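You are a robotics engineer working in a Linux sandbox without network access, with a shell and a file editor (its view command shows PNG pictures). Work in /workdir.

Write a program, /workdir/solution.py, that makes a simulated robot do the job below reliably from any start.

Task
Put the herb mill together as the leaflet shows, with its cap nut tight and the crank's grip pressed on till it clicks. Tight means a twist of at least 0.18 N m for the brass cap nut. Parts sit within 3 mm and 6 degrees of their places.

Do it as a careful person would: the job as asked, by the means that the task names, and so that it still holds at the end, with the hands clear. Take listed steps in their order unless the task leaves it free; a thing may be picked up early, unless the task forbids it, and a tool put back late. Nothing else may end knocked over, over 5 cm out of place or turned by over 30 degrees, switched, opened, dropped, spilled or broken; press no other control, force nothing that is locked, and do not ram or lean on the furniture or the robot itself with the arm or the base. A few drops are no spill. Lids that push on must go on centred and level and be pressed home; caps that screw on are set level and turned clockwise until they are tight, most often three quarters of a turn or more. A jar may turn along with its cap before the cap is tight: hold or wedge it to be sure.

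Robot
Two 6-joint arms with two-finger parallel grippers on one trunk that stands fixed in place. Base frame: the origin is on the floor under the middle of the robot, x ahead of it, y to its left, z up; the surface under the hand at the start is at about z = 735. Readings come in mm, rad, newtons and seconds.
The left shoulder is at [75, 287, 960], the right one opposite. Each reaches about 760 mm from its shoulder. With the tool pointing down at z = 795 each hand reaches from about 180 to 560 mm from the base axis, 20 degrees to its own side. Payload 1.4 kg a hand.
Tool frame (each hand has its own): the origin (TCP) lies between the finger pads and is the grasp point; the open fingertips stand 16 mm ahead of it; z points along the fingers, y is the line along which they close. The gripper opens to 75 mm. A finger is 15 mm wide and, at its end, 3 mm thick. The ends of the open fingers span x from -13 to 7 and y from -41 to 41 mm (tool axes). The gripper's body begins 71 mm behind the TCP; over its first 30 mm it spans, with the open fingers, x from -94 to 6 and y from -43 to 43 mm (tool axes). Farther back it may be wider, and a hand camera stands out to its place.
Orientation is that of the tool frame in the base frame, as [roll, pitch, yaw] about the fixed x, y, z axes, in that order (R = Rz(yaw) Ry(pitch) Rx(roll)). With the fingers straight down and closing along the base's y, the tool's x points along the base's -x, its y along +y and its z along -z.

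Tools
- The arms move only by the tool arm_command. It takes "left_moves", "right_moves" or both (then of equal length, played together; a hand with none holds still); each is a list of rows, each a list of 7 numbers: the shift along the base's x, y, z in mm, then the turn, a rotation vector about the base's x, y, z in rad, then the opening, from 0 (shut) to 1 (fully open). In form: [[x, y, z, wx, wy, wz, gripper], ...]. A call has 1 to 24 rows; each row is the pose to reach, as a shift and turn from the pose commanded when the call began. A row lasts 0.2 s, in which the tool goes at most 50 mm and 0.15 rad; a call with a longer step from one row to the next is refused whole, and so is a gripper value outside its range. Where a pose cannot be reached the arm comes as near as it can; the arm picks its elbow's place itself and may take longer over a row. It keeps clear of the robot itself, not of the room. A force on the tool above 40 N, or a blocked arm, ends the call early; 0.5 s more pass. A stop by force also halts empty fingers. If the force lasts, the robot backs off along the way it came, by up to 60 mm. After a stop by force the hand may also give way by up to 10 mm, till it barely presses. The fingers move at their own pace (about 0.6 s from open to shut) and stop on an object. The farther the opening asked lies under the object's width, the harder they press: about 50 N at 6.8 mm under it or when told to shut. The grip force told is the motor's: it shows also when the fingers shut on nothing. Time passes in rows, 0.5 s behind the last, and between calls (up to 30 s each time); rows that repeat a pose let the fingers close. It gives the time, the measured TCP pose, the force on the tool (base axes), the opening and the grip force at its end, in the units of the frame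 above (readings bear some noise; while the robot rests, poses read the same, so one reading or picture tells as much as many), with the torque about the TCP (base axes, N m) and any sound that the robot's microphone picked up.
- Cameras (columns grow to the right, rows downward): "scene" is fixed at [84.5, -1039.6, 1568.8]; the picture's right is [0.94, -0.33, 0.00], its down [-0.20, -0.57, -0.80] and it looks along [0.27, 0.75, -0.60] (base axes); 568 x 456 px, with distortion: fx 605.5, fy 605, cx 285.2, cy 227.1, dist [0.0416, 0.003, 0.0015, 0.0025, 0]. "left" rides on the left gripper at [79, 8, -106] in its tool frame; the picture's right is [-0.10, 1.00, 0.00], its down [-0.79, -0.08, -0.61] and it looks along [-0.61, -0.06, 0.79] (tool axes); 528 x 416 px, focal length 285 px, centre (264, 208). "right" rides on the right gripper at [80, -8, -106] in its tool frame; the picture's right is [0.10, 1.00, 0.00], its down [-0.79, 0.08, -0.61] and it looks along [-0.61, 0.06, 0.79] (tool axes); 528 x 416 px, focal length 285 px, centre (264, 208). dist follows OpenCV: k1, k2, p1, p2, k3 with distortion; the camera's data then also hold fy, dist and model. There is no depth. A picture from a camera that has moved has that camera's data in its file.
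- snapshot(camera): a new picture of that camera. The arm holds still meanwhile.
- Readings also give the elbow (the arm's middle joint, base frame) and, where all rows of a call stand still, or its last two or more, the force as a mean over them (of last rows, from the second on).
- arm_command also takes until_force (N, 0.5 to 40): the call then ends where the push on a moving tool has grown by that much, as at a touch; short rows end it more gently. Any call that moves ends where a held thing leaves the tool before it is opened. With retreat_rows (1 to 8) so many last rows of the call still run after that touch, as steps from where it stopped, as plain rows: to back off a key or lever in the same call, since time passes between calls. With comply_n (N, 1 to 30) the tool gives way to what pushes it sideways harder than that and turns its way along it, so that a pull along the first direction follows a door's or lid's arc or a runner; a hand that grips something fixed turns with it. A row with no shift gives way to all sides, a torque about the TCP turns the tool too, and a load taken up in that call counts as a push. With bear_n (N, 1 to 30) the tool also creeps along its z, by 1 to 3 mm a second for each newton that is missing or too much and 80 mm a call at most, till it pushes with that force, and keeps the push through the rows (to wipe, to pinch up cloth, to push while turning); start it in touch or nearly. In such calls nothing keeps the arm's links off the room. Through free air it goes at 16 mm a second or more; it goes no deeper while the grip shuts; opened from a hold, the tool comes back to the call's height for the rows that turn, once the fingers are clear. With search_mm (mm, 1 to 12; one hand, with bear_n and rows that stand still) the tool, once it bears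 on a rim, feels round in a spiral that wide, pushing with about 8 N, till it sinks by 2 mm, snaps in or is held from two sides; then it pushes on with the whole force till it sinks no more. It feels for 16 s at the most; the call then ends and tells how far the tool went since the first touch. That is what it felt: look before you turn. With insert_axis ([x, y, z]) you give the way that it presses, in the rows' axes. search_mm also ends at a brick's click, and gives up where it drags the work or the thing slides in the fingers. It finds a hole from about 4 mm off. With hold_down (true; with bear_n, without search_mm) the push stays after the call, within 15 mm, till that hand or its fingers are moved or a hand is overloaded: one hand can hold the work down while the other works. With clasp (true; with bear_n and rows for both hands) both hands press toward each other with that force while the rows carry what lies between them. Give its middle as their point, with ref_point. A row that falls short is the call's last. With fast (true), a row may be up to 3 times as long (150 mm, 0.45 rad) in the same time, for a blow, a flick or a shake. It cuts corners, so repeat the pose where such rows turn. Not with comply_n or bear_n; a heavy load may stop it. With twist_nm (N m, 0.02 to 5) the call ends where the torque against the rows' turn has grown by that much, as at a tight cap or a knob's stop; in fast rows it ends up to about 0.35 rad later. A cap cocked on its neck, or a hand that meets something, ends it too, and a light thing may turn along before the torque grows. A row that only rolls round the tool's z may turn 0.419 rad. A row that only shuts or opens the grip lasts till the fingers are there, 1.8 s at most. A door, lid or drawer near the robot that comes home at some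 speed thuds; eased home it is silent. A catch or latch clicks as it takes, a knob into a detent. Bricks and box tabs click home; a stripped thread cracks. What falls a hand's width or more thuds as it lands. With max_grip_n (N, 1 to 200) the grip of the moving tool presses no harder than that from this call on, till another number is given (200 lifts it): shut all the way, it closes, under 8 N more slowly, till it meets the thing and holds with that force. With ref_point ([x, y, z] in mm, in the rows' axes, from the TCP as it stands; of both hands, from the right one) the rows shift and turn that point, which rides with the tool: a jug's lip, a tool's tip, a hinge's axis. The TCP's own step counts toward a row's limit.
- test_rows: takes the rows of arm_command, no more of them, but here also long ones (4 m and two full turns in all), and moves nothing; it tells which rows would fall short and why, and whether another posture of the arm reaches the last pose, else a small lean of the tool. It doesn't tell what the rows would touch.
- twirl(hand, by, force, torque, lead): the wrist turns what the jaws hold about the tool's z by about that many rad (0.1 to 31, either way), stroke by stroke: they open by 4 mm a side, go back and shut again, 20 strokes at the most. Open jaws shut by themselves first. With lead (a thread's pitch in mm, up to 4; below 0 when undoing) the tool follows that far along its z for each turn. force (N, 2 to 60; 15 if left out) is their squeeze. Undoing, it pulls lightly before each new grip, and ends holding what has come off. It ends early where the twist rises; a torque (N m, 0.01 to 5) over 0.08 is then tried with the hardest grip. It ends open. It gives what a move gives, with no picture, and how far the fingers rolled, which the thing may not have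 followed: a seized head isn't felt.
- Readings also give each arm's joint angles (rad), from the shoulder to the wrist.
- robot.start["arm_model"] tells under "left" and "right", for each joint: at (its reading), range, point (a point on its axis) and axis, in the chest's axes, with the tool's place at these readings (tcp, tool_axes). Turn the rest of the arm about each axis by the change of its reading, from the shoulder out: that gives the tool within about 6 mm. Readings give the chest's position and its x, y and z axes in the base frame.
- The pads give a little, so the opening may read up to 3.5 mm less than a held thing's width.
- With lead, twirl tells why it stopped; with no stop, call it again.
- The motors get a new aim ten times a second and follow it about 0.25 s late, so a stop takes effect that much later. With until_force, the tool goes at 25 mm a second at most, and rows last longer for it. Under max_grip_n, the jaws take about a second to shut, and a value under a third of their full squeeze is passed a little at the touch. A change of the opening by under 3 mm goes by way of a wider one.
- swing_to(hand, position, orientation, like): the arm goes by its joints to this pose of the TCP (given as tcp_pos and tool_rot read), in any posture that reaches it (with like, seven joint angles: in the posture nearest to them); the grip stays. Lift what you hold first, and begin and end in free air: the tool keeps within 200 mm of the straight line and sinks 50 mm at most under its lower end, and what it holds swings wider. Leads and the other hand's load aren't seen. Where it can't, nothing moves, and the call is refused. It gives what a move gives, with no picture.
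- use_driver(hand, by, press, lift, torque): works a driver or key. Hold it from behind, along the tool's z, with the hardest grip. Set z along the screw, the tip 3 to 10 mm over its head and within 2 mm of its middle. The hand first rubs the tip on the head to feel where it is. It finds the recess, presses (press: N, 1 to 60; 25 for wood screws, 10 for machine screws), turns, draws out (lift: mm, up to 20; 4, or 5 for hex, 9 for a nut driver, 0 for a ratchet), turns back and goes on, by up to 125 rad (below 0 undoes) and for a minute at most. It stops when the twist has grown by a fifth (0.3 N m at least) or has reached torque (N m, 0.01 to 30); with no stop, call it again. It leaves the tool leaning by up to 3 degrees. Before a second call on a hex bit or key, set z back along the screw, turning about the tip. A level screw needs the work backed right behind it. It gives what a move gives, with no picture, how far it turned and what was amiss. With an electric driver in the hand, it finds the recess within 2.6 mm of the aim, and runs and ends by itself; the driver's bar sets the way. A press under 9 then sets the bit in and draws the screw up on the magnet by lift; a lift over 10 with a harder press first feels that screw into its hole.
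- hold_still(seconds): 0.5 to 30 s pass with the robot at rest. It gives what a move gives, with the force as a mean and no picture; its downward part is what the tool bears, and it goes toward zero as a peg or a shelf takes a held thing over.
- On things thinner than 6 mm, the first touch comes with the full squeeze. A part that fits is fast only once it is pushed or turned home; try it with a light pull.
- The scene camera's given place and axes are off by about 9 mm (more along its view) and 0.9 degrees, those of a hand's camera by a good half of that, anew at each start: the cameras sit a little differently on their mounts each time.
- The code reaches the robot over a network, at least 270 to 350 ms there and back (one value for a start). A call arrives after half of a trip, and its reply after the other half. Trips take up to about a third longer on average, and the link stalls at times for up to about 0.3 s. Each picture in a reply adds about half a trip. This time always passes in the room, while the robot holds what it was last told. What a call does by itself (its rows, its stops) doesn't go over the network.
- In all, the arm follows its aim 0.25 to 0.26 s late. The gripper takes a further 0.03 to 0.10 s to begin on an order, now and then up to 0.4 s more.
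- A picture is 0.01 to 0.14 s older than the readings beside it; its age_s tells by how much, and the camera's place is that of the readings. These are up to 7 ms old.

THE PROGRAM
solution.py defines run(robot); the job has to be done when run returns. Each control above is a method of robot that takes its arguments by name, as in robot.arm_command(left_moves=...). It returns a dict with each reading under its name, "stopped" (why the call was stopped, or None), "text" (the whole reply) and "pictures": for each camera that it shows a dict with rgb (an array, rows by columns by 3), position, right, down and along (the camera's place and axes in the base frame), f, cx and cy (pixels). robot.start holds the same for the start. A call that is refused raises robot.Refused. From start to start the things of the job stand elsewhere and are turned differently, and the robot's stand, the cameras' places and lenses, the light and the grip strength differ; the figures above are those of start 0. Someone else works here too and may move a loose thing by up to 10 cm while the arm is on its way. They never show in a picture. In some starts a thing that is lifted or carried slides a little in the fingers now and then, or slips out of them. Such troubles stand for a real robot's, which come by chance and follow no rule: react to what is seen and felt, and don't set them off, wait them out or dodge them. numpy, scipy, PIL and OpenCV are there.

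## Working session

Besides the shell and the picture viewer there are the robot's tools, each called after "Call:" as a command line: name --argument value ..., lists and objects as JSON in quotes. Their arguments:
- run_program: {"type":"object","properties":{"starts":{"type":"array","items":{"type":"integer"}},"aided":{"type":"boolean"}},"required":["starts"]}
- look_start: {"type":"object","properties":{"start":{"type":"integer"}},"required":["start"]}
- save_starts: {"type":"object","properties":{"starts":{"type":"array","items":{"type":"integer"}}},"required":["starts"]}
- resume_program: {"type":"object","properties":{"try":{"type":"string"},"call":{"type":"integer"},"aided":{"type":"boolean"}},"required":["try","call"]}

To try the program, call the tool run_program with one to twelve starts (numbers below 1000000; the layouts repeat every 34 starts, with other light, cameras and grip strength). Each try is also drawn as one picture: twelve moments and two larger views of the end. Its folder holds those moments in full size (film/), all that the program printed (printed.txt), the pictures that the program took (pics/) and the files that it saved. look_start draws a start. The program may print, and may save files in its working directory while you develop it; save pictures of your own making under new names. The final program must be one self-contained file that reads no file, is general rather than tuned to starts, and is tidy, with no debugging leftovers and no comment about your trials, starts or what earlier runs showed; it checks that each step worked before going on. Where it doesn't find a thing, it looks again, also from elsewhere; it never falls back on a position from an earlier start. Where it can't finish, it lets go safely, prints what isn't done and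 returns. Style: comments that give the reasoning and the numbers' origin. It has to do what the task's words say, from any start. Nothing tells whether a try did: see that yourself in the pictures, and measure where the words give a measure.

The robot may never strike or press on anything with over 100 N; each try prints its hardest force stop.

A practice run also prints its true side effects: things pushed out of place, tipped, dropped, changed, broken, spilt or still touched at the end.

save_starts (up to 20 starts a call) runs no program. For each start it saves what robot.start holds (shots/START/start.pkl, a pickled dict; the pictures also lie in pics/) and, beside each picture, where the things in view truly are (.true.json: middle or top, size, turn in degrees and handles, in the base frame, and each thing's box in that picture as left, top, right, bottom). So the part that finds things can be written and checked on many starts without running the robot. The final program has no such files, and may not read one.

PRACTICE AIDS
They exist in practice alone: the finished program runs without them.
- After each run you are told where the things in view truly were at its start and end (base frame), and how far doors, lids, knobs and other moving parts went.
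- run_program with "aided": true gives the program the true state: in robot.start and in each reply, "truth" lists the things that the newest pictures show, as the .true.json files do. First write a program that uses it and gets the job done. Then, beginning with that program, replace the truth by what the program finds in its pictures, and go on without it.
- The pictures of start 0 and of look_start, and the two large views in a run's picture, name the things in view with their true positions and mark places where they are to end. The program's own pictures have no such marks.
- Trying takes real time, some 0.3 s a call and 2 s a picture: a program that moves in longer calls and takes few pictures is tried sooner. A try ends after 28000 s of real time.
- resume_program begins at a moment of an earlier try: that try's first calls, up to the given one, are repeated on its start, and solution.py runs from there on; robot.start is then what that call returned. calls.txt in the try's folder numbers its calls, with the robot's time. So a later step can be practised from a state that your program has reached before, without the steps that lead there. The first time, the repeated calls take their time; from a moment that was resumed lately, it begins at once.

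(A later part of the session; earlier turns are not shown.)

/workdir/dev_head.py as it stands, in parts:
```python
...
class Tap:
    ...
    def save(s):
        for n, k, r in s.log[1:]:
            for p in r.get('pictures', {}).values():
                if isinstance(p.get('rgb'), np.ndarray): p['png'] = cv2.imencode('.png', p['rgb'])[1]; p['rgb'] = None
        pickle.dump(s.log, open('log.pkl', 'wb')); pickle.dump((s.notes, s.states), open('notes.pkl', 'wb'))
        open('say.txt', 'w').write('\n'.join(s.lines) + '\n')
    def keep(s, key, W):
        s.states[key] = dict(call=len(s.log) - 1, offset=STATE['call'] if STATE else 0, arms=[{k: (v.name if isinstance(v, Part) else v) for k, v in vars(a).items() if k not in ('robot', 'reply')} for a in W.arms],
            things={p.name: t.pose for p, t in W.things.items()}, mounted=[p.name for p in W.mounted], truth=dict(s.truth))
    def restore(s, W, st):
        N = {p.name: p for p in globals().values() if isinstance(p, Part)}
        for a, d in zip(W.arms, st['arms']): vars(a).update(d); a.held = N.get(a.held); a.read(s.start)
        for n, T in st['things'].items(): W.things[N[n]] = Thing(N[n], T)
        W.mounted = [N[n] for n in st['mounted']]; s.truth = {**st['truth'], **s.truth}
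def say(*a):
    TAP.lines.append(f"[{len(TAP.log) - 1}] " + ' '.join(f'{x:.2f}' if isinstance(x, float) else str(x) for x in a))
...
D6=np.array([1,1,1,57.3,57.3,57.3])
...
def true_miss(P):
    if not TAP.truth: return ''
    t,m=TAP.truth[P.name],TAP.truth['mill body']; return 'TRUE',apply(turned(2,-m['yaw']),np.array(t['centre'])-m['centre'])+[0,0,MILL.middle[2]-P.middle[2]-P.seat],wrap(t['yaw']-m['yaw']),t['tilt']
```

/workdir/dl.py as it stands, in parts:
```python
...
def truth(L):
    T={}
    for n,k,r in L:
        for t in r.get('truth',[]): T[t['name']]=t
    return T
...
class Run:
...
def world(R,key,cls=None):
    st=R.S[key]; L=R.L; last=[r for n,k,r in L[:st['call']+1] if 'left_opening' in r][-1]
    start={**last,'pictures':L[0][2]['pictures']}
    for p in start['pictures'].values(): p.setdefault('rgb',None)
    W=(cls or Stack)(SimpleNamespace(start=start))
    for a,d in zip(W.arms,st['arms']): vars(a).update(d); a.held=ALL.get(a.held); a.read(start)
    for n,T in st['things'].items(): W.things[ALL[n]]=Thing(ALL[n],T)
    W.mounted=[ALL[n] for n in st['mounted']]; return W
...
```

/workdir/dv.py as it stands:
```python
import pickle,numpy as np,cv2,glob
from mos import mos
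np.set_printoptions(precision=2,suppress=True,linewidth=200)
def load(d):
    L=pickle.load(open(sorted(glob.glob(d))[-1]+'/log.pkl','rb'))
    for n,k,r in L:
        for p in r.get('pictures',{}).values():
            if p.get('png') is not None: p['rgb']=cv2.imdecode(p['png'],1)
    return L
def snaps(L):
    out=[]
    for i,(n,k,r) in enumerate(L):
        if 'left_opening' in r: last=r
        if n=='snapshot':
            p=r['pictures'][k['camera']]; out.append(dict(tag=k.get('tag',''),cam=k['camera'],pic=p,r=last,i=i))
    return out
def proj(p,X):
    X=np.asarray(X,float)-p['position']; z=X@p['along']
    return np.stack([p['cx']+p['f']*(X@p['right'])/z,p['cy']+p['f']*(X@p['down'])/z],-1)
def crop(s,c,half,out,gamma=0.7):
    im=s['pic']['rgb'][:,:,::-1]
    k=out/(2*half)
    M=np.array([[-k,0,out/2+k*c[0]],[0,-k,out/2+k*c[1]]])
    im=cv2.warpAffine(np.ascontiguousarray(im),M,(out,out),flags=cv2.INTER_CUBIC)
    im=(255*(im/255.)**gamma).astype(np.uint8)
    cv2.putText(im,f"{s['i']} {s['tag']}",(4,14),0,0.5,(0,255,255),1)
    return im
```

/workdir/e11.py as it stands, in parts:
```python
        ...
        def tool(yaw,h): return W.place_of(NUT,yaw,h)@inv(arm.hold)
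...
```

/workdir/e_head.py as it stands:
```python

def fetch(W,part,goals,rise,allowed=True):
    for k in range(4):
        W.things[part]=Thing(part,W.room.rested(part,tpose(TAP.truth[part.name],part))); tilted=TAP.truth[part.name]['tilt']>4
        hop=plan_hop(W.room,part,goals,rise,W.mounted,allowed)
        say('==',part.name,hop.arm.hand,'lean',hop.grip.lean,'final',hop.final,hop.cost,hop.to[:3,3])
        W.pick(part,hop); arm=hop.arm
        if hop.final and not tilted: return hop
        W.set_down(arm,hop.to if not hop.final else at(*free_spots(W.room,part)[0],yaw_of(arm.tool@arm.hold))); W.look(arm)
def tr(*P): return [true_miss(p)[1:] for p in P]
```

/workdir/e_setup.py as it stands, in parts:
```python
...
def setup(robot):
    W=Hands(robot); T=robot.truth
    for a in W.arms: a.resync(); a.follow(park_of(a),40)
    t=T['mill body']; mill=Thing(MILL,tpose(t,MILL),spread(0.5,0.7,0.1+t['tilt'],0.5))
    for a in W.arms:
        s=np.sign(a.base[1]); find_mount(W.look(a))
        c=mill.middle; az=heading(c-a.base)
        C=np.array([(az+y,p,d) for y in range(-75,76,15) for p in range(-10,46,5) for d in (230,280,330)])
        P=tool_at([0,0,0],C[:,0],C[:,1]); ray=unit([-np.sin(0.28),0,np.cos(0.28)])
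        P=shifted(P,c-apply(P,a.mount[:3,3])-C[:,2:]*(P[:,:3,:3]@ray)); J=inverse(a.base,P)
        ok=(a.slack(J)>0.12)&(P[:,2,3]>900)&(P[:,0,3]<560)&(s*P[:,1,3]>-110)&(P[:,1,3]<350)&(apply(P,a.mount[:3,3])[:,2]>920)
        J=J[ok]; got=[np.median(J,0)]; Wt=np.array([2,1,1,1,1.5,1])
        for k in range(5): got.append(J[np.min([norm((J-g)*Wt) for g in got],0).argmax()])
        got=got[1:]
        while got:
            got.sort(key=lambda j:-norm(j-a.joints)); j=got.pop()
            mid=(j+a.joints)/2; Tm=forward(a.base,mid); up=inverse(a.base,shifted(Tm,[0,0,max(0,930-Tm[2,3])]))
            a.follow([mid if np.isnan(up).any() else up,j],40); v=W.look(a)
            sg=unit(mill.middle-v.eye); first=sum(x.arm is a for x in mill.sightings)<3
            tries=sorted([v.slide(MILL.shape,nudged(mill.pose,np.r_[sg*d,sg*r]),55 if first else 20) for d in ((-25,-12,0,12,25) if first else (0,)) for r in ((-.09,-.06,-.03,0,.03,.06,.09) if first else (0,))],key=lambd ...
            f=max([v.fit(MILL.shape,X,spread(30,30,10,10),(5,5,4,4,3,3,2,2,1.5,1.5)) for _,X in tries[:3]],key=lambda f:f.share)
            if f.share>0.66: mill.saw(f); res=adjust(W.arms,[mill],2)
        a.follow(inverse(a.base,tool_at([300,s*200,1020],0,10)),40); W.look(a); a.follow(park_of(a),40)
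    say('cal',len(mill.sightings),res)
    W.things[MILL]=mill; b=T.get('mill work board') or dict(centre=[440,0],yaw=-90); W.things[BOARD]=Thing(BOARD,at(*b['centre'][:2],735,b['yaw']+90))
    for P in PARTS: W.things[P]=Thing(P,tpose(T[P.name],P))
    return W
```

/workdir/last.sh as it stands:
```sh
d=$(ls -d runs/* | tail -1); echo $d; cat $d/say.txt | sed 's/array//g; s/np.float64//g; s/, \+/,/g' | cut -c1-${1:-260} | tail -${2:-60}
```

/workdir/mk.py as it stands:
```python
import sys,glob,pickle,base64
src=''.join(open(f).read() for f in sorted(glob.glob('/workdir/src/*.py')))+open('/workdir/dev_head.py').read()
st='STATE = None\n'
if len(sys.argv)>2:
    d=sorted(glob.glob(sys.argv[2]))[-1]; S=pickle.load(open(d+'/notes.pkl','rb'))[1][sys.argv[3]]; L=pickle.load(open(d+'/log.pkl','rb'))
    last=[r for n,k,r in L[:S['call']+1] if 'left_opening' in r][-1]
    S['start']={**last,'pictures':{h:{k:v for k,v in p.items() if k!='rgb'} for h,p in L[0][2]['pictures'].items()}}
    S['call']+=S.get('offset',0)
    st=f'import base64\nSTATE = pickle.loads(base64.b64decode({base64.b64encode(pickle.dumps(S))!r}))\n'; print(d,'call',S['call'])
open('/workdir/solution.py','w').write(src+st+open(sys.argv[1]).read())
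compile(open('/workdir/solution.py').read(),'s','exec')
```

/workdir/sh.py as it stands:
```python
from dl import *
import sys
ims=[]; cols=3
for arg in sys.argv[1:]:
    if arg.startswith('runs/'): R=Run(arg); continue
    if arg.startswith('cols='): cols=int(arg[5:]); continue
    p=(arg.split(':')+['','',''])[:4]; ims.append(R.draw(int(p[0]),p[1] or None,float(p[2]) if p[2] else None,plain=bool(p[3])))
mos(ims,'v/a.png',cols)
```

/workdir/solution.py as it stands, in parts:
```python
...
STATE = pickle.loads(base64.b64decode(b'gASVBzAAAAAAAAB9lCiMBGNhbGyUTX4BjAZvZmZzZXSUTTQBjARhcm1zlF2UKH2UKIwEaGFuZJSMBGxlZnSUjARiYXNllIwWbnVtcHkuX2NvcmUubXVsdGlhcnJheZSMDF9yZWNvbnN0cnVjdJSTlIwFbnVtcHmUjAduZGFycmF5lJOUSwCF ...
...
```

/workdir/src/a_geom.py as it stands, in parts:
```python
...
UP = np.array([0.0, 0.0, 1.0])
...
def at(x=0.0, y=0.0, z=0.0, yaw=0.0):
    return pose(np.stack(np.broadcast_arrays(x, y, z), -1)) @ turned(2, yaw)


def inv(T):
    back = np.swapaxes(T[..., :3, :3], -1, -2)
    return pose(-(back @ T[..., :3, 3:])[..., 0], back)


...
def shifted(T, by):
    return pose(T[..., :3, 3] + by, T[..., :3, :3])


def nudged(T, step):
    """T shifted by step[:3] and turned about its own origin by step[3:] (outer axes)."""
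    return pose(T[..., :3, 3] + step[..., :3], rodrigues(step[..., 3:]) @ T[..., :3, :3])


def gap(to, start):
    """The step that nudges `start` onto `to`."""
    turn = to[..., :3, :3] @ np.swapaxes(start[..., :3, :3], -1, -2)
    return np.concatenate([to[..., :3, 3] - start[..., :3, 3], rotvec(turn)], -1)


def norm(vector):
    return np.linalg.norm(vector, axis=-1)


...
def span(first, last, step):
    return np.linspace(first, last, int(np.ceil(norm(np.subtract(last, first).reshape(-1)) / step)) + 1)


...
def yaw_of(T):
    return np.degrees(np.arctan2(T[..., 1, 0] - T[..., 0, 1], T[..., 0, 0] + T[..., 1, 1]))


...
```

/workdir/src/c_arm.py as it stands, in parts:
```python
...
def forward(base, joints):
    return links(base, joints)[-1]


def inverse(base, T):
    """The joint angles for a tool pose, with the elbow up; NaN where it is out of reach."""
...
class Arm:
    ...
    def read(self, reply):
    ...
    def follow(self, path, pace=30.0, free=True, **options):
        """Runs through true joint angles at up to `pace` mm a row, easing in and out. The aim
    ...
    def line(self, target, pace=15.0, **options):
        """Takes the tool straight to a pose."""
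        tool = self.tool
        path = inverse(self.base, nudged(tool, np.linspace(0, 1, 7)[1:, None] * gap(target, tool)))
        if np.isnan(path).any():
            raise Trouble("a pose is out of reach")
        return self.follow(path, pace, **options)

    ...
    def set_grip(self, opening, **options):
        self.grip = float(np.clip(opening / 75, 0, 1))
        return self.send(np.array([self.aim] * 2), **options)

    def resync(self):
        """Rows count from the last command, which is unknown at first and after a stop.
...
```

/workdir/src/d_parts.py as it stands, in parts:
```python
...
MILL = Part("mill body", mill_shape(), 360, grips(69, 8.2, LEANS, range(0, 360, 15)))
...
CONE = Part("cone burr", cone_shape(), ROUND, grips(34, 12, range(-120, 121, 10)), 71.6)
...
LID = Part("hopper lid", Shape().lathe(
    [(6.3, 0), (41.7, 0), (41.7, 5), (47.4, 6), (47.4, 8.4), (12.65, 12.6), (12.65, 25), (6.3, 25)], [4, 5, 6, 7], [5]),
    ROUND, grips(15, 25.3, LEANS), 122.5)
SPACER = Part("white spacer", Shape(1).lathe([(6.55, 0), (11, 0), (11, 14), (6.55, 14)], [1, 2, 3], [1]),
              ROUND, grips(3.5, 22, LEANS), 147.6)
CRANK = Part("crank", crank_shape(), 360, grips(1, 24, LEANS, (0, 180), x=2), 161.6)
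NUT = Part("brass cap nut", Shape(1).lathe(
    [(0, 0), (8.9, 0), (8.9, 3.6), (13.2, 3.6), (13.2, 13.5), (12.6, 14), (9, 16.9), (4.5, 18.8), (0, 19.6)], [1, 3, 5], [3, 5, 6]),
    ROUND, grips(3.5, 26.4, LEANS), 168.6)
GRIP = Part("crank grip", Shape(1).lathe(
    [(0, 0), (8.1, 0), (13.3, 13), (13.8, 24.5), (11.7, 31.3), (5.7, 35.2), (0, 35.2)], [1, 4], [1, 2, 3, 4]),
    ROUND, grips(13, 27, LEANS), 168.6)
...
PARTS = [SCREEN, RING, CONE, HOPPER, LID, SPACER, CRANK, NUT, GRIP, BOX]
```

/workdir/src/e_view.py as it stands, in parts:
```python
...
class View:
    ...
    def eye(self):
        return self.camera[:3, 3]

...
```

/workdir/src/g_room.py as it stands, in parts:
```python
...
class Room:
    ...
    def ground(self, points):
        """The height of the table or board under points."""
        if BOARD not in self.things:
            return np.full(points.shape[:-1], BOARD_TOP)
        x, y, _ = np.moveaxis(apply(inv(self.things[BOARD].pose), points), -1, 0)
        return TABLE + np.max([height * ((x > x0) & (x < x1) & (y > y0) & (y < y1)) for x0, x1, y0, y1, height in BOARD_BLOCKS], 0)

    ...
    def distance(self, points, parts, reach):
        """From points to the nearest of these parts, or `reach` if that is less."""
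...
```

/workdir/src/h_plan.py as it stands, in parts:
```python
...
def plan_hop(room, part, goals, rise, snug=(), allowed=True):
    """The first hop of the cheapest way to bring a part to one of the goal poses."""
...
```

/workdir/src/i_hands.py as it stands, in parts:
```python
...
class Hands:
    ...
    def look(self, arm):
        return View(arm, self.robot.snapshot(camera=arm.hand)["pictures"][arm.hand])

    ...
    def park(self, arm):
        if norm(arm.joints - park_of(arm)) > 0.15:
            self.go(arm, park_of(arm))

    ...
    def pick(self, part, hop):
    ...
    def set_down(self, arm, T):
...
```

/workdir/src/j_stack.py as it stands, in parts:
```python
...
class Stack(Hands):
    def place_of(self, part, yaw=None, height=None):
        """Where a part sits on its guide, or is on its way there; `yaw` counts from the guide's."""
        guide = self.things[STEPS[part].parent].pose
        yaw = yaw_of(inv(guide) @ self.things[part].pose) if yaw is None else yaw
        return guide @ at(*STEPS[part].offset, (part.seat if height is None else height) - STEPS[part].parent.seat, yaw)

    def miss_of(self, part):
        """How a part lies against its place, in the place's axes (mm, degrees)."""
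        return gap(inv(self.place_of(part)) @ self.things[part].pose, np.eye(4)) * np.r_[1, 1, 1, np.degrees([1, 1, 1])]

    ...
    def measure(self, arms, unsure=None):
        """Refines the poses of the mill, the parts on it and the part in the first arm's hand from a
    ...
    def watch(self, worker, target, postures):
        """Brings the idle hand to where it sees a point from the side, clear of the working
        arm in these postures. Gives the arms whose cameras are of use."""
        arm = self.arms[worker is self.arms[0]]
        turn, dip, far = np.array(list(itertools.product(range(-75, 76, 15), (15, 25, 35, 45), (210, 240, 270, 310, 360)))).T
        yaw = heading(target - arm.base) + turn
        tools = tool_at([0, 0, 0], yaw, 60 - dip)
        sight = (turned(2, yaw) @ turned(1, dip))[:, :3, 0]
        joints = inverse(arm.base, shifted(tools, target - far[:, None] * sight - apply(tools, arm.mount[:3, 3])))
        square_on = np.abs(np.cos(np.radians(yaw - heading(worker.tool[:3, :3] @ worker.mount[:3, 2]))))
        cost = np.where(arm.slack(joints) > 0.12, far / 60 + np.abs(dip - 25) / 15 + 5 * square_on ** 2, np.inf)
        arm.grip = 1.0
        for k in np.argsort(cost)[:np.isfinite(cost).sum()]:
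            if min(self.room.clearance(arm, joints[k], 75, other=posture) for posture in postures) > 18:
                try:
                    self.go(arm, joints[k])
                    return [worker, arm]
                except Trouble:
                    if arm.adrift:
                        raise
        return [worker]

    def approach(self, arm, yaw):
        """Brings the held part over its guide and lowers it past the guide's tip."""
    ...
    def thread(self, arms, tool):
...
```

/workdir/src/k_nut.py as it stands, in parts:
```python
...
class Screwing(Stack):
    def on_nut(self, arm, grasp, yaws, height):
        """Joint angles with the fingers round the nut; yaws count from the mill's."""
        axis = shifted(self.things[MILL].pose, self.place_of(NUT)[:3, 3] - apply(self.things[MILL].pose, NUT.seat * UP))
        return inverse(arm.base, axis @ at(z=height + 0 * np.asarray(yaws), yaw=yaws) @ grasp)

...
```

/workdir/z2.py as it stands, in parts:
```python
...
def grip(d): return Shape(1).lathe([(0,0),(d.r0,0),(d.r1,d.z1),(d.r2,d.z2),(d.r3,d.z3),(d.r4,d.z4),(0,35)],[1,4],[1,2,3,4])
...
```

```bash
cd /workdir; sh last.sh 300 40
```

```text
runs/029_start14
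[0] plan [374.6 -22.5 897.1] [ 0.5  0.9 -0.2] 460 350 138.07
[6] post [-0.4 -1.  -2.5 -0.2 -1. ] [-5.7  3.2 -1.8] 0.03 38.40 [-1.8 -2.   1.4] [(([ 2. ,-2. ,8.4]),150.0,2),(([ 26. ,-27. ,-5.5]),-47.0,16)]
[9] turned True [-5.  -1.6 -6.4 -0.4  0.9] [ 5.5 -4.3  0.2] 0.27 25.70 [-1.8 -2.   1.4] [(([6. ,0. ,9.4]),35.0,3),(([-14. ,-29. ,-3.5]),-122.0,14)]
[14] turned True [ -0.5  -0.1 -11.7   0.6   0.1] [ 5.7 -4.2  3.4] 0.05 26.20 [-1.8 -2.   1.4] [(([ 0. ,-1. ,7.4]),-65.0,1),(([-14. ,-33. ,-4.5]),-114.0,14)]
[19] turned True [-0.8 -1.6 -8.7  0.1  0.2] [ 7.9 -6.5  2.6] 0.10 25.80 [-1.8 -2.   1.4] [(([1. ,0. ,7.4]),-175.0,0),(([-12. ,-32. ,-3.5]),-115.0,14)]
[24] turned True [-3.  -2.1 -8.9  0.2  0.5] [ 7.5 -4.8  1.3] 0.08 26.50 [-1.8 -2.   1.4] [(([4. ,0. ,7.4]),73.0,2),(([-12. ,-31. ,-4.5]),-116.0,13)]
[29] turned True [-1.2  0.6 -9.8  0.4  0.1] [ 6.1 -4.6  2. ] 0.04 26.00 [-1.8 -2.   1.4] [(([ 1. ,-2. ,7.4]),-33.0,1),(([-13. ,-34. ,-4.5]),-114.0,14)]
[34] turned True [-2.9 -1.  -8.6  0.1  0.3] [ 6.4 -4.3  2.1] 0.10 25.80 [-1.8 -2.   1.4] [(([ 4. ,-1. ,6.4]),-145.0,2),(([-12. ,-33. ,-4.5]),-117.0,14)]
[39] turned True [-3.3 -2.5 -8.3 -0.3  0.5] [ 6.6 -4.9  2.6] 0.14 26.30 [-1.8 -2.   1.4] [(([ 4. ,-1. ,6.4]),102.0,2),(([-12. ,-32. ,-4.5]),-116.0,14)]
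[44] turned True [-3.7 -1.2 -7.6  0.2  0.9] [ 3.2 -2.   0.3] 0.16 26.50 [-1.8 -2.   1.4] [(([ 5. ,-1. ,6.4]),-1.0,2),(([-12. ,-32. ,-4.5]),-118.0,13)]
[49] turned True [-1.3 -5.3 -7.7 -0.5 -0.1] [ 6.4 -3.4  3.1] 0.30 26.20 [-1.8 -2.   1.4] [(([ 4. ,-2. ,5.4]),-113.0,2),(([-13. ,-32. ,-4.5]),-120.0,13)]
[54] turned True [-1.4 -5.2 -7.3 -0.8  0.2] [ 6.  -3.3  1.5] 0.27 25.80 [-1.8 -2.   1.4] [(([ 4. ,-2. ,5.4]),127.0,2),(([-13. ,-32. ,-3.5]),-119.0,12)]
[59] turned True [-3.5 -2.9 -7.6 -0.3  0.8] [ 5.6 -3.3  0.9] 0.18 26.80 [-1.8 -2.   1.4] [(([ 5. ,-1. ,5.4]),17.0,3),(([-12. ,-31. ,-3.5]),-120.0,11)]
[64] turned True [-0.6 -3.8 -7.8 -0.3  0.3] [ 6.4 -4.1  1.5] 0.08 25.70 [-1.8 -2.   1.4] [(([2. ,0. ,4.4]),-85.0,1),(([-13. ,-31. ,-2.5]),-115.0,9)]
[68]   !! arm_command stopped in row 9 (left hand): the torque grew by the amount asked; the commanded pose is now the measured one ['stopped in row 9 (left hand): the torque grew by the amount asked; the commanded pose is now the measured one']
[69] turned False [ 8.1 -3.  -5.4 -0.3 -2.7] [ 1.4 -1.2  2.6] 0.05 25.60 [-1.8 -2.   1.4] [(([ 5. ,-2. ,4.4]),-143.0,2),(([-14. ,-31. ,-2.5]),-123.0,10)]
```

```bash
cd /workdir; export OPENBLAS_NUM_THREADS=1; cat > e13.py <<'E'
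def tr(*P): return [true_miss(p)[1:] for p in P]
def run(robot):
    robot=Tap(robot)
    try:
        W=Screwing(robot); robot.restore(W,STATE); arm,other=W.arms
        grasp=inv(arm.hold); mill=W.things[MILL].pose
        def now(): return yaw_of(inv(mill)@arm.tool@inv(grasp))
        def rep(s):
            W.look(arm); r=arm.reply
            say(s,(gap(forward(arm.base,W.on_nut(arm,grasp,now(),168.6)),arm.tool)*D6)[:3],'lag',((arm.aim-arm.motor)*1000).round(),arm.force,r['left_moment'][2],r['left_opening'],np.array(r['right_force']),tr(NUT,CRANK))
        first,last=460,350
        for k in range(18):
            arm.set_grip(38); h=168.6+true_miss(NUT)[1][2]+1.5
            arm.follow(W.on_nut(arm,grasp,span(now()+360*round((last-now())/360),first,8)[1:],h),44)
            arm.set_grip(0,max_grip_n=25); robot.keep(f's{k}',W)
            done=arm.follow(W.on_nut(arm,grasp,span(first,last,8)[1:],h-0.5),44,free=False); rep(f'turned {k}')
            if not done: break
        W.look(other); robot.keep('end',W)
    except Exception: print(traceback.format_exc()[-500:])
    robot.save()
E
python3 mk.py e13.py 'runs/029_start14' s11
```

```text
runs/029_start14 call 446
```

Call:
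resume_program --try "029_start14" --call 446 --aided true

```text
start 14: the program ran to its end; ended at 1120 s after 41 calls; force stops 0; side effects: mill crank is still touched; picture: runs/030_start14/film.png
truly, at the start (base frame, mm): mill body middle [409.0, 32.0, 786.0], turned 0.0 degrees; brass screen middle [372.0, 223.0, 751.0], turned -30.0 degrees; ring burr middle [477.0, 387.0, 759.0], turned 2.0 degrees; cone burr middle [350.0, 357.0, 799.0], turned 52.0 degrees; red hopper middle [596.0, 46.0, 769.0], turned 156.0 degrees; hopper lid middle [575.0, -273.0, 756.0], turned -153.0 degrees; white spacer middle [514.0, 187.0, 751.0], turned -157.0 degrees; crank middle [461.0, -266.0, 757.0], turned -75.0 degrees; catch box middle [628.0, -112.0, 761.0], turned 178.0 degrees; brass cap nut middle [300.0, -248.0, 747.0], turned 176.0 degrees; crank grip middle [346.0, -234.0, 762.0], turned -178.0 degrees; mill work board middle [461.0, 16.0, 745.0], turned -90.0 degrees
truly, at the end (base frame, mm): mill body middle [410.0, 32.0, 786.0], turned 0.0 degrees; ring burr middle [409.0, 31.0, 821.0], turned -2.0 degrees; red hopper middle [408.0, 30.0, 850.0], turned 79.0 degrees; hopper lid middle [406.0, 28.0, 881.0], turned -56.0 degrees; white spacer middle [404.0, 27.0, 901.0], turned -144.0 degrees; crank middle [392.0, -6.0, 918.0], turned -110.0 degrees; catch box middle [630.0, -112.0, 760.0], turned 180.0 degrees; brass cap nut middle [403.0, 25.0, 926.0], turned -128.0 degrees; crank grip middle [352.0, -234.0, 762.0], turned -178.0 degrees; mill work board middle [461.0, 16.0, 745.0], turned -90.0 degrees; mill leaflet middle [863.0, -2.0, 868.0], turned -81.0 degrees
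```

```bash
cd /workdir; sh last.sh 300 40
```

```text
runs/030_start14
[5] turned 0 [-5.  -1.3 -6.3] lag [-13. -12.   2.   9.  26.  29.] [ 6.5 -4.1  2.6] 0.31 26.60 [-2.5  1.5  0. ] [(([ 6. ,-1. ,5.4]),-173.0,3),(([-12. ,-31. ,-2.5]),-121.0,9)]
[10] turned 1 [-0.4 -6.5 -5.5] lag [-17. -20.   7. -21.  20.  27.] [ 5.7 -2.9  1.9] 0.31 25.80 [-1.7  1.4  0.6] [(([ 3. ,-1. ,4.4]),66.0,1),(([-13. ,-32. ,-2.5]),-118.0,8)]
[15] turned 2 [ 1.2 -3.2 -6.4] lag [-11. -10.  -6. -14.   6.  12.] [-0.4  1.2 -1.3] 0.10 25.30 [-1.3 -0.3  0.6] [(([  4. ,-14. ,4.4]),-39.0,8),(([-12. ,-42. ,-0.5]),-118.0,9)]
[20] turned 3 [-3.3 -0.3 -5.7] lag [-11. -16.  10.  -2.  17.  14.] [ 6.3 -4.8  2.4] 0.09 25.80 [-1.3  0.8  0. ] [(([ 2. ,-1. ,3.4]),-146.0,1),(([-12. ,-31. ,-0.5]),-116.0,4)]
[25] turned 4 [-1.3 -6.5 -5.4] lag [-17. -10.  -4. -11.  24.  25.] [ 7.5 -3.1  2.2] 0.24 26.20 [-1.9  0.2  0.1] [(([ 3. ,-2. ,3.4]),96.0,2),(([-13. ,-32. ,-0.5]),-118.0,5)]
[30] turned 5 [-0.7 -3.1 -5.5] lag [-13.  -9.  -5.  -2.  13.  11.] [ 5.  -3.1  1.3] 0.09 25.90 [-0.6  0.3 -0.5] [(([ 2. ,-3. ,3.4]),-24.0,2),(([-13. ,-33. ,0.5]),-116.0,4)]
[35] turned 6 [ 0.3 -3.2 -5.3] lag [-10.  -4.  -7.  -5.  15.   8.] [ 5.9 -4.2  2.3] 0.07 25.40 [-1.9  0.4 -0.7] [(([0. ,0. ,2.4]),-144.0,1),(([-13. ,-30. ,0.5]),-113.0,1)]
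[39]   !! arm_command stopped in row 8 (left hand): the held thing left the tool; the commanded pose is now the measured one ['stopped in row 8 (left hand): the held thing left the tool; the commanded pose is now the measured one']
[40] turned 7 [-12.2  -0.6  -0.6] lag [0. 0. 0. 0. 0. 0.] [-0.2  1.2 -0.5] 0.00 12.80 [ 1.2  0.6 -1.2] [(([-7. ,-6. ,2.4]),-132.0,5),(([-18. ,-37. ,-0.5]),-111.0,5)]
```

```bash
cd /workdir; export OPENBLAS_NUM_THREADS=1; python3 sh.py runs/030_start14 10::90:p 15::90:p 30::90:p 35::90:p 40::90:p 41::200:p 2>&1 | tail -5; python3 - <<'E'
from dl import *
X=[];Y=[]
import glob
for d,d0,key in (('runs/030_start14','runs/029_start14','s11'),('runs/028_start14','runs/026_start14','on')):
    W=world(Run(d0),key); a=W.arms[0]; R=Run(d); C=forward(a.base,a.aim)
    for i,(n,k,r) in enumerate(R.L):
        if n=='arm_command' and 'left_moves' in k and not r['stopped']:
            rows=np.array(k['left_moves']); C=nudged(C,rows[-1,:6]); a.read(r); J=inverse(a.base,C); m=inverse(a.base,a.reading)
            Jac=gap(forward(a.base,m+1e-5*np.eye(6)),a.reading)/1e-5; Jac[:,:3]/=1000
            X.append(J-m); Y.append(-Jac@np.r_[r['left_force'],r['left_moment']])
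X=np.array(X);Y=np.array(Y)
np.set_printoptions(precision=3)
for j in range(6): p=np.polyfit(X[:,j],Y[:,j],1); print(j,p,np.std(Y[:,j]-np.polyval(p,X[:,j])),np.std(Y[:,j]))
E
```

```text
0 [22.052  0.014] 0.30036138422340214 0.31545870659333825
1 [-21.62    0.392] 0.7714390623781238 0.8329580481004973
2 [77.184  0.981] 1.4023136554317392 1.5706047360074498
3 [-49.673   0.796] 1.362597072117759 1.46392342827062
4 [ 9.071 -0.   ] 0.11491608952242596 0.14142914643874235
5 [-10.256   0.023] 0.14871366425086058 0.1799910776522584
```

View /workdir/v/a.png

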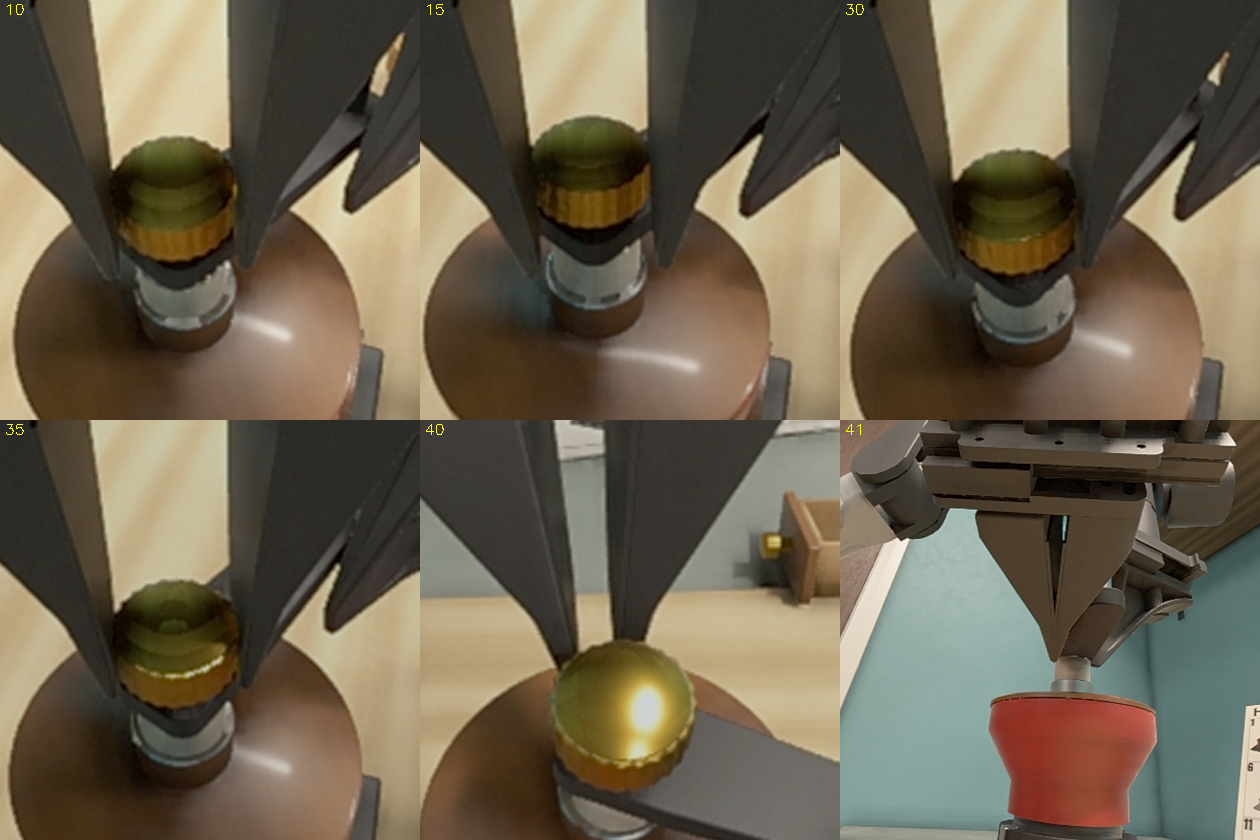

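```bash
cd /workdir; export OPENBLAS_NUM_THREADS=1; cat tab.py; python3 - <<'E'
import pickle,json,glob,numpy as np
for s in range(34):
    T={}
    for f in glob.glob(f'shots/{s}/pics/*.true.json'):
        j=json.load(open(f)); j=j if isinstance(j,list) else j.get('things',j)
        for t in j: T[t['name']]=t
    m=T['mill body']; b=T.get('mill work board',{'centre':[0,0],'yaw':0}); c=m['centre']
    print(s,c,m['yaw'],m['tilt'],'dL',round(np.hypot(c[0]-60,c[1]-300)),'dR',round(np.hypot(c[0]-60,c[1]+300)),'board',b['centre'][:2],b['yaw'])
E
```

```text
import json,glob,pickle,numpy as np
T={}
for s in range(34):
    d={}
    for f in glob.glob(f'shots/{s}/pics/*.true.json'):
        for t in json.load(open(f))['things']: d[t['name']]=t
    T[s]=d
names=sorted({n for d in T.values() for n in d})
print(names)
for n in names[7:]:
    print(n, {tuple(d[n]['size']) for d in T.values() if n in d})
    print('  ',' | '.join(f"{s}:{d[n]['centre'][0]:.0f},{d[n]['centre'][1]:.0f},{d[n]['centre'][2]:.0f} y{d[n]['yaw']:.0f}"+(f" t{d[n]['tilt']}" if d[n]['tilt'] else '') for s,d in T.items() if n in d))
0 [507.0, -101.0, 785.0] -160.0 3 dL 601 dR 489 board [368.0, -54.0] -90.0
1 [417.0, -62.0, 786.0] -90.0 0 dL 508 dR 429 board [357.0, -62.0] -90.0
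2 [604.0, -102.0, 786.0] 4.0 0 dL 676 dR 579 board [498.0, -27.0] -89.0
3 [576.0, -154.0, 783.0] -11.0 5 dL 687 dR 536 board [411.0, -134.0] -90.0
4 [433.0, -20.0, 786.0] -92.0 0 dL 491 dR 466 board [461.0, -34.0] -90.0
5 [545.0, -46.0, 785.0] 7.0 2 dL 596 dR 547 board [411.0, -34.0] -90.0
6 [509.0, 9.0, 784.0] -72.0 5 dL 535 dR 545 board [358.0, 15.0] -91.0
7 [470.0, -112.0, 786.0] -151.0 0 dL 581 dR 451 board [362.0, -93.0] -90.0
8 [418.0, 44.0, 786.0] 105.0 0 dL 440 dR 496 board [311.0, 16.0] -90.0
9 [508.0, 47.0, 786.0] 96.0 0 dL 515 dR 567 board [411.0, 16.0] -90.0
10 [563.0, 87.0, 784.0] -60.0 5 dL 546 dR 635 board [405.0, 86.0] -89.0
11 [387.0, -167.0, 786.0] -90.0 0 dL 570 dR 353 board [361.0, -134.0] -90.0
12 [489.0, 81.0, 786.0] 22.0 0 dL 482 dR 574 board [422.0, 57.0] -88.0
13 [628.0, -119.0, 784.0] 28.0 5 dL 706 dR 596 board [461.0, -34.0] -90.0
14 [409.0, 32.0, 786.0] 0.0 0 dL 440 dR 482 board [461.0, 16.0] -90.0
15 [514.0, -18.0, 786.0] -90.0 0 dL 554 dR 534 board [454.0, -18.0] -90.0
16 [404.0, -72.0, 786.0] 19.0 0 dL 507 dR 413 board [0, 0] 0
17 [558.0, 142.0, 786.0] -103.0 0 dL 522 dR 666 board [461.0, 116.0] -90.0
18 [474.0, -33.0, 786.0] 15.0 0 dL 531 dR 493 board [368.0, -122.0] -87.0
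19 [509.0, 52.0, 786.0] 74.0 0 dL 513 dR 571 board [405.0, 34.0] -90.0
20 [632.0, -22.0, 783.0] -67.0 5 dL 656 dR 636 board [456.0, 6.0] -90.0
21 [414.0, -121.0, 786.0] -5.0 0 dL 550 dR 397 board [349.0, -96.0] -90.0
22 [445.0, 41.0, 786.0] 89.0 0 dL 464 dR 514 board [361.0, 16.0] -90.0
23 [493.0, 56.0, 786.0] 26.0 0 dL 497 dR 561 board [411.0, 66.0] -90.0
24 [592.0, 34.0, 782.0] 177.0 5 dL 595 dR 628 board [411.0, 66.0] -90.0
25 [605.0, -104.0, 785.0] -79.0 2 dL 678 dR 579 board [483.0, -94.0] -95.0
26 [315.0, -78.0, 786.0] -178.0 0 dL 456 dR 338 board [313.0, -87.0] -91.0
27 [471.0, -84.0, 786.0] -90.0 0 dL 562 dR 464 board [411.0, -84.0] -90.0
28 [454.0, 28.0, 786.0] -144.0 0 dL 479 dR 513 board [361.0, 16.0] -90.0
29 [565.0, -61.0, 784.0] 180.0 2 dL 621 dR 559 board [424.0, -67.0] -91.0
30 [574.0, 4.0, 784.0] -173.0 6 dL 593 dR 597 board [418.0, -8.0] -89.0
31 [505.0, -98.0, 786.0] -90.0 0 dL 597 dR 489 board [445.0, -98.0] -90.0
32 [574.0, -123.0, 786.0] -24.0 3 dL 666 dR 544 board [445.0, -130.0] -90.0
33 [471.0, -84.0, 786.0] -90.0 0 dL 562 dR 464 board [411.0, -84.0] -90.0
```

```bash
cd /workdir; export OPENBLAS_NUM_THREADS=1; sed -i 's/W=Hands(robot); T=robot.truth/W=Screwing(robot); T=robot.truth/' e_setup.py; cat e_setup.py > e14.py; cat >> e14.py <<'E'
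def run(robot):
    robot=Tap(robot)
    try:
        W=setup(robot); W.mounted=[]; robot.keep('cal',W)
        room=W.room; spots=np.array([(x,y,744) for x in range(340,460,10) for y in range(-60,160,10)],float)
        free=np.min([room.distance(spots+UP*z,PARTS,200) for z in (2,25)],0)
        ok=room.ground(spots-[50,0,0])>740; c=spots[np.argmax(np.minimum(free,115)*ok-norm(spots[:,:2]-[385,80])/30)]
        goal=at(*c,-100); say('goal',c,free.max())
        for k in range(4):
            hop=plan_hop(room,MILL,[goal],25)
            say('==',hop.arm.hand,'lean',hop.grip.lean,'final',hop.final,hop.cost,hop.to[:3,3],yaw_of(hop.to))
            W.pick(MILL,hop); arm=hop.arm; robot.hold_still(seconds=1); say(arm.force,robot.log[-1][2][arm.hand+'_force'],TAP.truth['mill body'])
            W.set_down(arm,hop.to); W.look(arm); say(TAP.truth['mill body'])
            if hop.final: break
        W.park(arm); robot.keep('end',W)
    except Exception: print(traceback.format_exc()[-500:])
    robot.save()
E
python3 mk.py e14.py
```

```text
(no output)
```

Call:
run_program --starts '[0,20]' --aided true

```text
start 0: the program ran to its end; ended at 131 s after 62 calls; force stops 0; side effects: none; picture: runs/031_start0/film.png
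truly, at the start (base frame, mm): mill body middle [507.0, -101.0, 785.0], turned -160.0 degrees; brass screen middle [413.0, 41.0, 751.0], turned -24.0 degrees; ring burr middle [534.0, 104.0, 756.0], turned 50.0 degrees; cone burr middle [194.0, 78.0, 790.0], turned 3.0 degrees; red hopper middle [259.0, 294.0, 769.0], turned -44.0 degrees; hopper lid middle [542.0, -257.0, 753.0], turned 173.0 degrees; white spacer middle [331.0, -44.0, 751.0], turned 172.0 degrees; crank middle [206.0, -70.0, 754.0], turned 106.0 degrees; catch box middle [418.0, -307.0, 763.0], turned 161.0 degrees; brass cap nut middle [232.0, -379.0, 754.0], turned -122.0 degrees; crank grip middle [203.0, -295.0, 753.0], turned 56.0 degrees; mill work board middle [368.0, -54.0, 745.0], turned -90.0 degrees
truly, at the end (base frame, mm): mill body middle [318.0, 134.0, 786.0], turned -100.0 degrees; brass screen middle [413.0, 41.0, 751.0], turned -24.0 degrees; ring burr middle [534.0, 104.0, 756.0], turned 50.0 degrees; cone burr middle [194.0, 78.0, 790.0], turned 3.0 degrees; red hopper middle [259.0, 294.0, 769.0], turned -44.0 degrees; hopper lid middle [542.0, -257.0, 753.0], turned 173.0 degrees; white spacer middle [331.0, -44.0, 751.0], turned 172.0 degrees; crank middle [205.0, -70.0, 754.0], turned 106.0 degrees; catch box middle [418.0, -307.0, 763.0], turned 161.0 degrees; brass cap nut middle [232.0, -379.0, 754.0], turned -122.0 degrees; crank grip middle [203.0, -295.0, 753.0], turned 56.0 degrees; door lever middle [-61.0, 622.0, 1021.0], turned to -0.0 degrees (shut 0.0, open 40.0); mill work board middle [368.0, -54.0, 745.0], turned -90.0 degrees
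truly, parts that move: door lever turns from 0 (shut) to 40 (open) degrees: -0 at the start, -0 to -0 on the way, -0 at the end

start 20: the program ran to its end; ended at 128 s after 60 calls; force stops 0; side effects: none; picture: runs/031_start20/film.png
truly, at the start (base frame, mm): mill body middle [632.0, -22.0, 783.0], turned -67.0 degrees; brass screen middle [661.0, 143.0, 742.0], turned -85.0 degrees; ring burr middle [412.0, 162.0, 759.0], turned 85.0 degrees; cone burr middle [480.0, 204.0, 799.0], turned 59.0 degrees; red hopper middle [601.0, 337.0, 769.0], turned -30.0 degrees; hopper lid middle [695.0, -312.0, 748.0], turned -21.0 degrees; white spacer middle [351.0, 26.0, 751.0], turned 124.0 degrees; crank middle [358.0, -161.0, 757.0], turned -159.0 degrees; catch box middle [397.0, -63.0, 763.0], turned 3.0 degrees; brass cap nut middle [502.0, 23.0, 754.0], turned 105.0 degrees; crank grip middle [327.0, -298.0, 762.0], turned -165.0 degrees; mill work board middle [456.0, 6.0, 745.0], turned -90.0 degrees
truly, at the end (base frame, mm): mill body middle [410.0, 38.0, 786.0], turned -99.0 degrees; brass screen middle [661.0, 143.0, 742.0], turned -85.0 degrees; ring burr middle [412.0, 162.0, 759.0], turned 85.0 degrees; cone burr middle [480.0, 204.0, 799.0], turned 59.0 degrees; red hopper middle [601.0, 337.0, 769.0], turned -31.0 degrees; hopper lid middle [695.0, -312.0, 748.0], turned -21.0 degrees; white spacer middle [322.0, 34.0, 751.0], turned 143.0 degrees; crank middle [358.0, -161.0, 757.0], turned -159.0 degrees; catch box middle [333.0, -72.0, 763.0], turned 41.0 degrees; brass cap nut middle [463.0, 114.0, 754.0], turned -21.0 degrees; crank grip middle [327.0, -298.0, 762.0], turned -165.0 degrees; door lever middle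 [39.0, 672.0, 1021.0], turned to -0.0 degrees (shut 0.0, open 40.0)
truly, parts that move: door lever turns from 0 (shut) to 40 (open) degrees: -0 at the start, -0 to -0 on the way, -0 at the end
```

```bash
cd /workdir; for d in $(ls -d runs/* | tail -2); do echo $d; cut -c1-230 $d/say.txt; done
```

```text
runs/031_start0
[33] cal 9 [1.9 3.2 2.2 1.2 2.3 2.  1.2 2.3 1.9]
[33] goal [340. 150. 744.] 104.19
[33] == right lean 20 final True 2.00 [340. 150. 744.] -100.00
[50] before closing [ 1.6  0.5  0.3 -0.6  0.9 -0.4]
[51] closed 7.10 8.20 50.20
[53] in hand 0.6683449 [-1.9  1.1  0.3 -1.4 -1.1 -0.9]
[54] [ -5.2  -1.9 -11.9] [-4.6, -2.7, -12.8] {'name': 'mill body', 'centre': [498.0, -104.0, 785.0], 'size': [140.0, 140.0, 84.0], 'yaw': -158.0, 'tilt': 3, 'foot_top_z': [738.0, 832.0]}
[58] set down [18.1 17.5 -2.8  2.7 -2.7 -0.3] [-2.9  0.7  4.6]
[61] {'name': 'mill body', 'centre': [318.0, 134.0, 786.0], 'size': [140.0, 140.0, 84.0], 'yaw': -100.0, 'tilt': 0, 'foot_top_z': [744.0, 828.0]}
runs/031_start20
[32] cal 9 [5.  2.3 2.6 2.1 2.6 2.6 2.  1.3 3.5]
[32] goal [420.  60. 744.] 66.12
[32] == right lean 50 final True 5.00 [420.  60. 744.] -100.00
[48] before closing [-0.7  0.  -0.9 -0.2 -1.1 -0.5]
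[49] closed 7.40 8.20 50.40
[51] in hand 0.8623188 [-1.   0.2  1.3 -0.6 -1.1 -0.3]
[52] [ 1.   1.1 -8.1] [1.6, 0.3, -8.0] {'name': 'mill body', 'centre': [628.0, -23.0, 783.0], 'size': [140.0, 140.0, 84.0], 'yaw': -66.0, 'tilt': 5, 'foot_top_z': [734.0, 832.0]}
[56] set down [19.1 27.1 -0.6  5.1 -3.2 -0.5] [-8.3 -3.6  8.1]
[59] {'name': 'mill body', 'centre': [410.0, 38.0, 786.0], 'size': [140.0, 140.0, 84.0], 'yaw': -99.0, 'tilt': 0, 'foot_top_z': [744.0, 828.0]}
```

```bash
cd /workdir; export OPENBLAS_NUM_THREADS=1; cat > q7.py <<'E'
from dl import *
np.set_printoptions(precision=2)
for d in ('runs/031_start0','runs/031_start20'):
  R=Run(d); W=world(R,'cal'); a=W.arms[1]; C=forward(a.base,a.aim); print(a.drag.mean(0)*1000)
  for i,(n,k,r) in enumerate(R.L):
    if i>R.S['cal']['call'] and n=='arm_command' and 'right_moves' in k:
        rows=np.array(k['right_moves']); C=nudged(C,rows[-1,:6]); a.read(r); J=inverse(a.base,C); m=inverse(a.base,a.reading)
        Jac=gap(forward(a.base,m+1e-5*np.eye(6)),a.reading)/1e-5
        if i>=47 and i<61: print(i,len(rows),a.reading[:3,3].round(),'lag',((J-m)*1000).round(),'arm',(Jac[:,2]/1000)[1:5],r['right_force'],r['right_opening'])
    if i>50 and r.get('truth'): print('   ',[(t['centre'],t['tilt']) for t in r['truth'] if t['name']=='mill body'])
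E
python3 q7.py
```

```text
[-10.13  -8.63 -12.63  -5.89   3.61  -6.8 ]
47 11 [ 507. -100.  832.] lag [  0. -20.  -9.   5.  -0.   2.] arm [-0.47 -0.27 -0.03  0.01] [-0.4, 0.5, -2.1] 24.1
48 10 [508. -99. 832.] lag [ -0. -10.  -8.   9.   0.  -1.] arm [-0.47 -0.27 -0.03  0.01] [1.4, -0.1, -1.9] 24.1
49 7 [ 506. -100.  827.] lag [ 1. 14. -5.  2.  1. -0.] arm [-0.47 -0.27 -0.02  0.01] [-3.3, -1.9, -0.2] 24.1
51 2 [506. -99. 827.] lag [-1. 14. -3.  2.  0. -3.] arm [-0.47 -0.27 -0.02  0.01] [-0.3, -0.8, 1.4] 7.1
    [([507.0, -101.0, 785.0], 3)]
52 7 [ 498. -103.  830.] lag [ -0. -49. -39.  27.   1.  -6.] arm [-0.46 -0.26 -0.01  0.01] [-5.2, -1.9, -11.9] 7.1
    [([498.0, -104.0, 785.0], 3)]
    [([498.0, -104.0, 785.0], 3)]
    [([498.0, -104.0, 785.0], 3)]
55 20 [318. 134. 833.] lag [  0. -34.   7. -71.   8.  -8.] arm [-0.48 -0.26 -0.01  0.01] [3.8, 5.9, -1.7] 7.1
    [([318.0, 134.0, 786.0], 0)]
    [([318.0, 134.0, 786.0], 0)]
57 9 [321. 133. 834.] lag [-14. -58. -27. -95.  34. -12.] arm [-0.49 -0.26 -0.01  0.01] [-3.6, -1.2, -7.3] 7.1
    [([318.0, 134.0, 786.0], 0)]
58 14 [321. 133. 832.] lag [ -18.   10.    2. -131.   45.  -13.] arm [-0.49 -0.27 -0.02  0.01] [-2.9, 0.7, 4.6] 7.1
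    [([318.0, 134.0, 786.0], 0)]
59 2 [334. 144. 834.] lag [-12.   6.   8. -71.  27. -14.] arm [-0.5  -0.28 -0.03  0.01] [-2.6, -0.6, 2.8] 19.6
    [([318.0, 134.0, 786.0], 0)]
60 11 [344. 150. 917.] lag [-4. 10. -2.  3.  7. -3.] arm [-0.51 -0.3  -0.05  0.01] [-1.4, -2.1, -1.2] 19.6
    [([318.0, 134.0, 786.0], 0)]
    [([318.0, 134.0, 786.0], 0)]
    [([318.0, 134.0, 786.0], 0)]
[  2.72   1.31 -18.9  -11.27   8.64  -0.49]
47 6 [630. -18. 838.] lag [ 2. 15. -4.  1.  3.  0.] arm [-0.62 -0.39 -0.15 -0.  ] [-3.8, -1.2, 1.7] 24.0
49 2 [630. -18. 838.] lag [ 1. 14. -3.  1.  1. -1.] arm [-0.62 -0.39 -0.15 -0.  ] [-2.3, -0.6, 1.1] 7.4
50 7 [627. -19. 842.] lag [  0. -42. -44.  43.   2.   4.] arm [-0.61 -0.39 -0.15 -0.  ] [1.0, 1.1, -8.1] 7.4
    [([629.0, -23.0, 783.0], 5)]
    [([628.0, -23.0, 783.0], 5)]
53 16 [396.  53. 840.] lag [   2.  -17.   -4. -114.   28.   -2.] arm [-0.46 -0.29 -0.05  0.07] [-1.1, 1.4, 1.9] 8.0
    [([405.0, 37.0, 788.0], 2)]
    [([405.0, 37.0, 788.0], 2)]
55 12 [398.  51. 841.] lag [ -10.  -37.  -15. -145.   42.  -15.] arm [-0.46 -0.29 -0.06  0.07] [-3.9, -0.2, -2.3] 7.8
    [([405.0, 37.0, 788.0], 1)]
56 18 [402.  50. 837.] lag [ -10.   23.  -13. -178.   32.   -4.] arm [-0.46 -0.29 -0.06  0.08] [-8.3, -3.6, 8.1] 8.4
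    [([409.0, 38.0, 786.0], 0)]
57 2 [415.  60. 842.] lag [ -6.  19. -14. -96.  10.  13.] arm [-0.48 -0.3  -0.07  0.08] [-4.9, -3.1, 3.7] 20.0
    [([410.0, 38.0, 786.0], 0)]
58 11 [423.  73. 927.] lag [  6. -18. -15.  13.  14.   5.] arm [-0.49 -0.34 -0.09  0.07] [0.7, -0.9, -2.6] 20.2
    [([410.0, 38.0, 786.0], 0)]
    [([410.0, 38.0, 786.0], 0)]
60 16 [ 210. -310. 1009.] lag [-1. -0. -1.  9. -4. -6.] arm [-0.13 -0.23  0.02  0.  ] [1.0, 0.8, 0.9] 20.2
    [([410.0, 38.0, 786.0], 0)]
```

```bash
cd /workdir; export OPENBLAS_NUM_THREADS=1; sed -i 's/for posture in postures) > 18:/for posture in postures) > 12:/; s/(210, 240, 270, 310, 360)/(240, 270, 310, 360)/' src/j_stack.py; cat e_head.py > e15.py; cat >> e15.py <<'E'
def run(robot):
    robot=Tap(robot)
    try:
        W=Screwing(robot); robot.restore(W,STATE); arm,other=W.arms; part=GRIP
        arm.set_grip(45); arm.resync(); arm.line(shifted(arm.tool,30*UP)); other.line(other.tool@at(z=-50)); W.look(other)
        W.things[CRANK].pose=W.place_of(CRANK,TAP.truth['crank']['yaw']-yaw_of(W.things[CONE].pose)); W.things[NUT].pose=W.place_of(NUT)
        W.park(other); W.park(arm); say(tr(NUT,CRANK,SPACER,LID))
        hop=fetch(W,GRIP,[W.place_of(GRIP,0)],28); arm=hop.arm
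        yaw=yaw_of(inv(W.things[CRANK].pose)@hop.to); robot.keep('held',W)
        arms,tool=W.approach(arm,yaw); W.thread(arms,tool); W.measure(arms); say('dipped',W.miss_of(GRIP),arm.force,tr(GRIP,CRANK)); robot.keep('dipped',W)
        for h in (175,168,160,150,140):
            arm.line(tool(h),3,free=False); W.look(arm); say('pressed',h,(inv(W.things[MILL].pose)@arm.tool@arm.hold)[2,3],arm.force,tr(GRIP,CRANK,LID)); robot.keep(f'h{h}',W)
    except Exception: print(traceback.format_exc()[-500:])
    robot.save()
E
python3 mk.py e15.py 'runs/030_start14' end
```

```text
runs/030_start14 call 487
```

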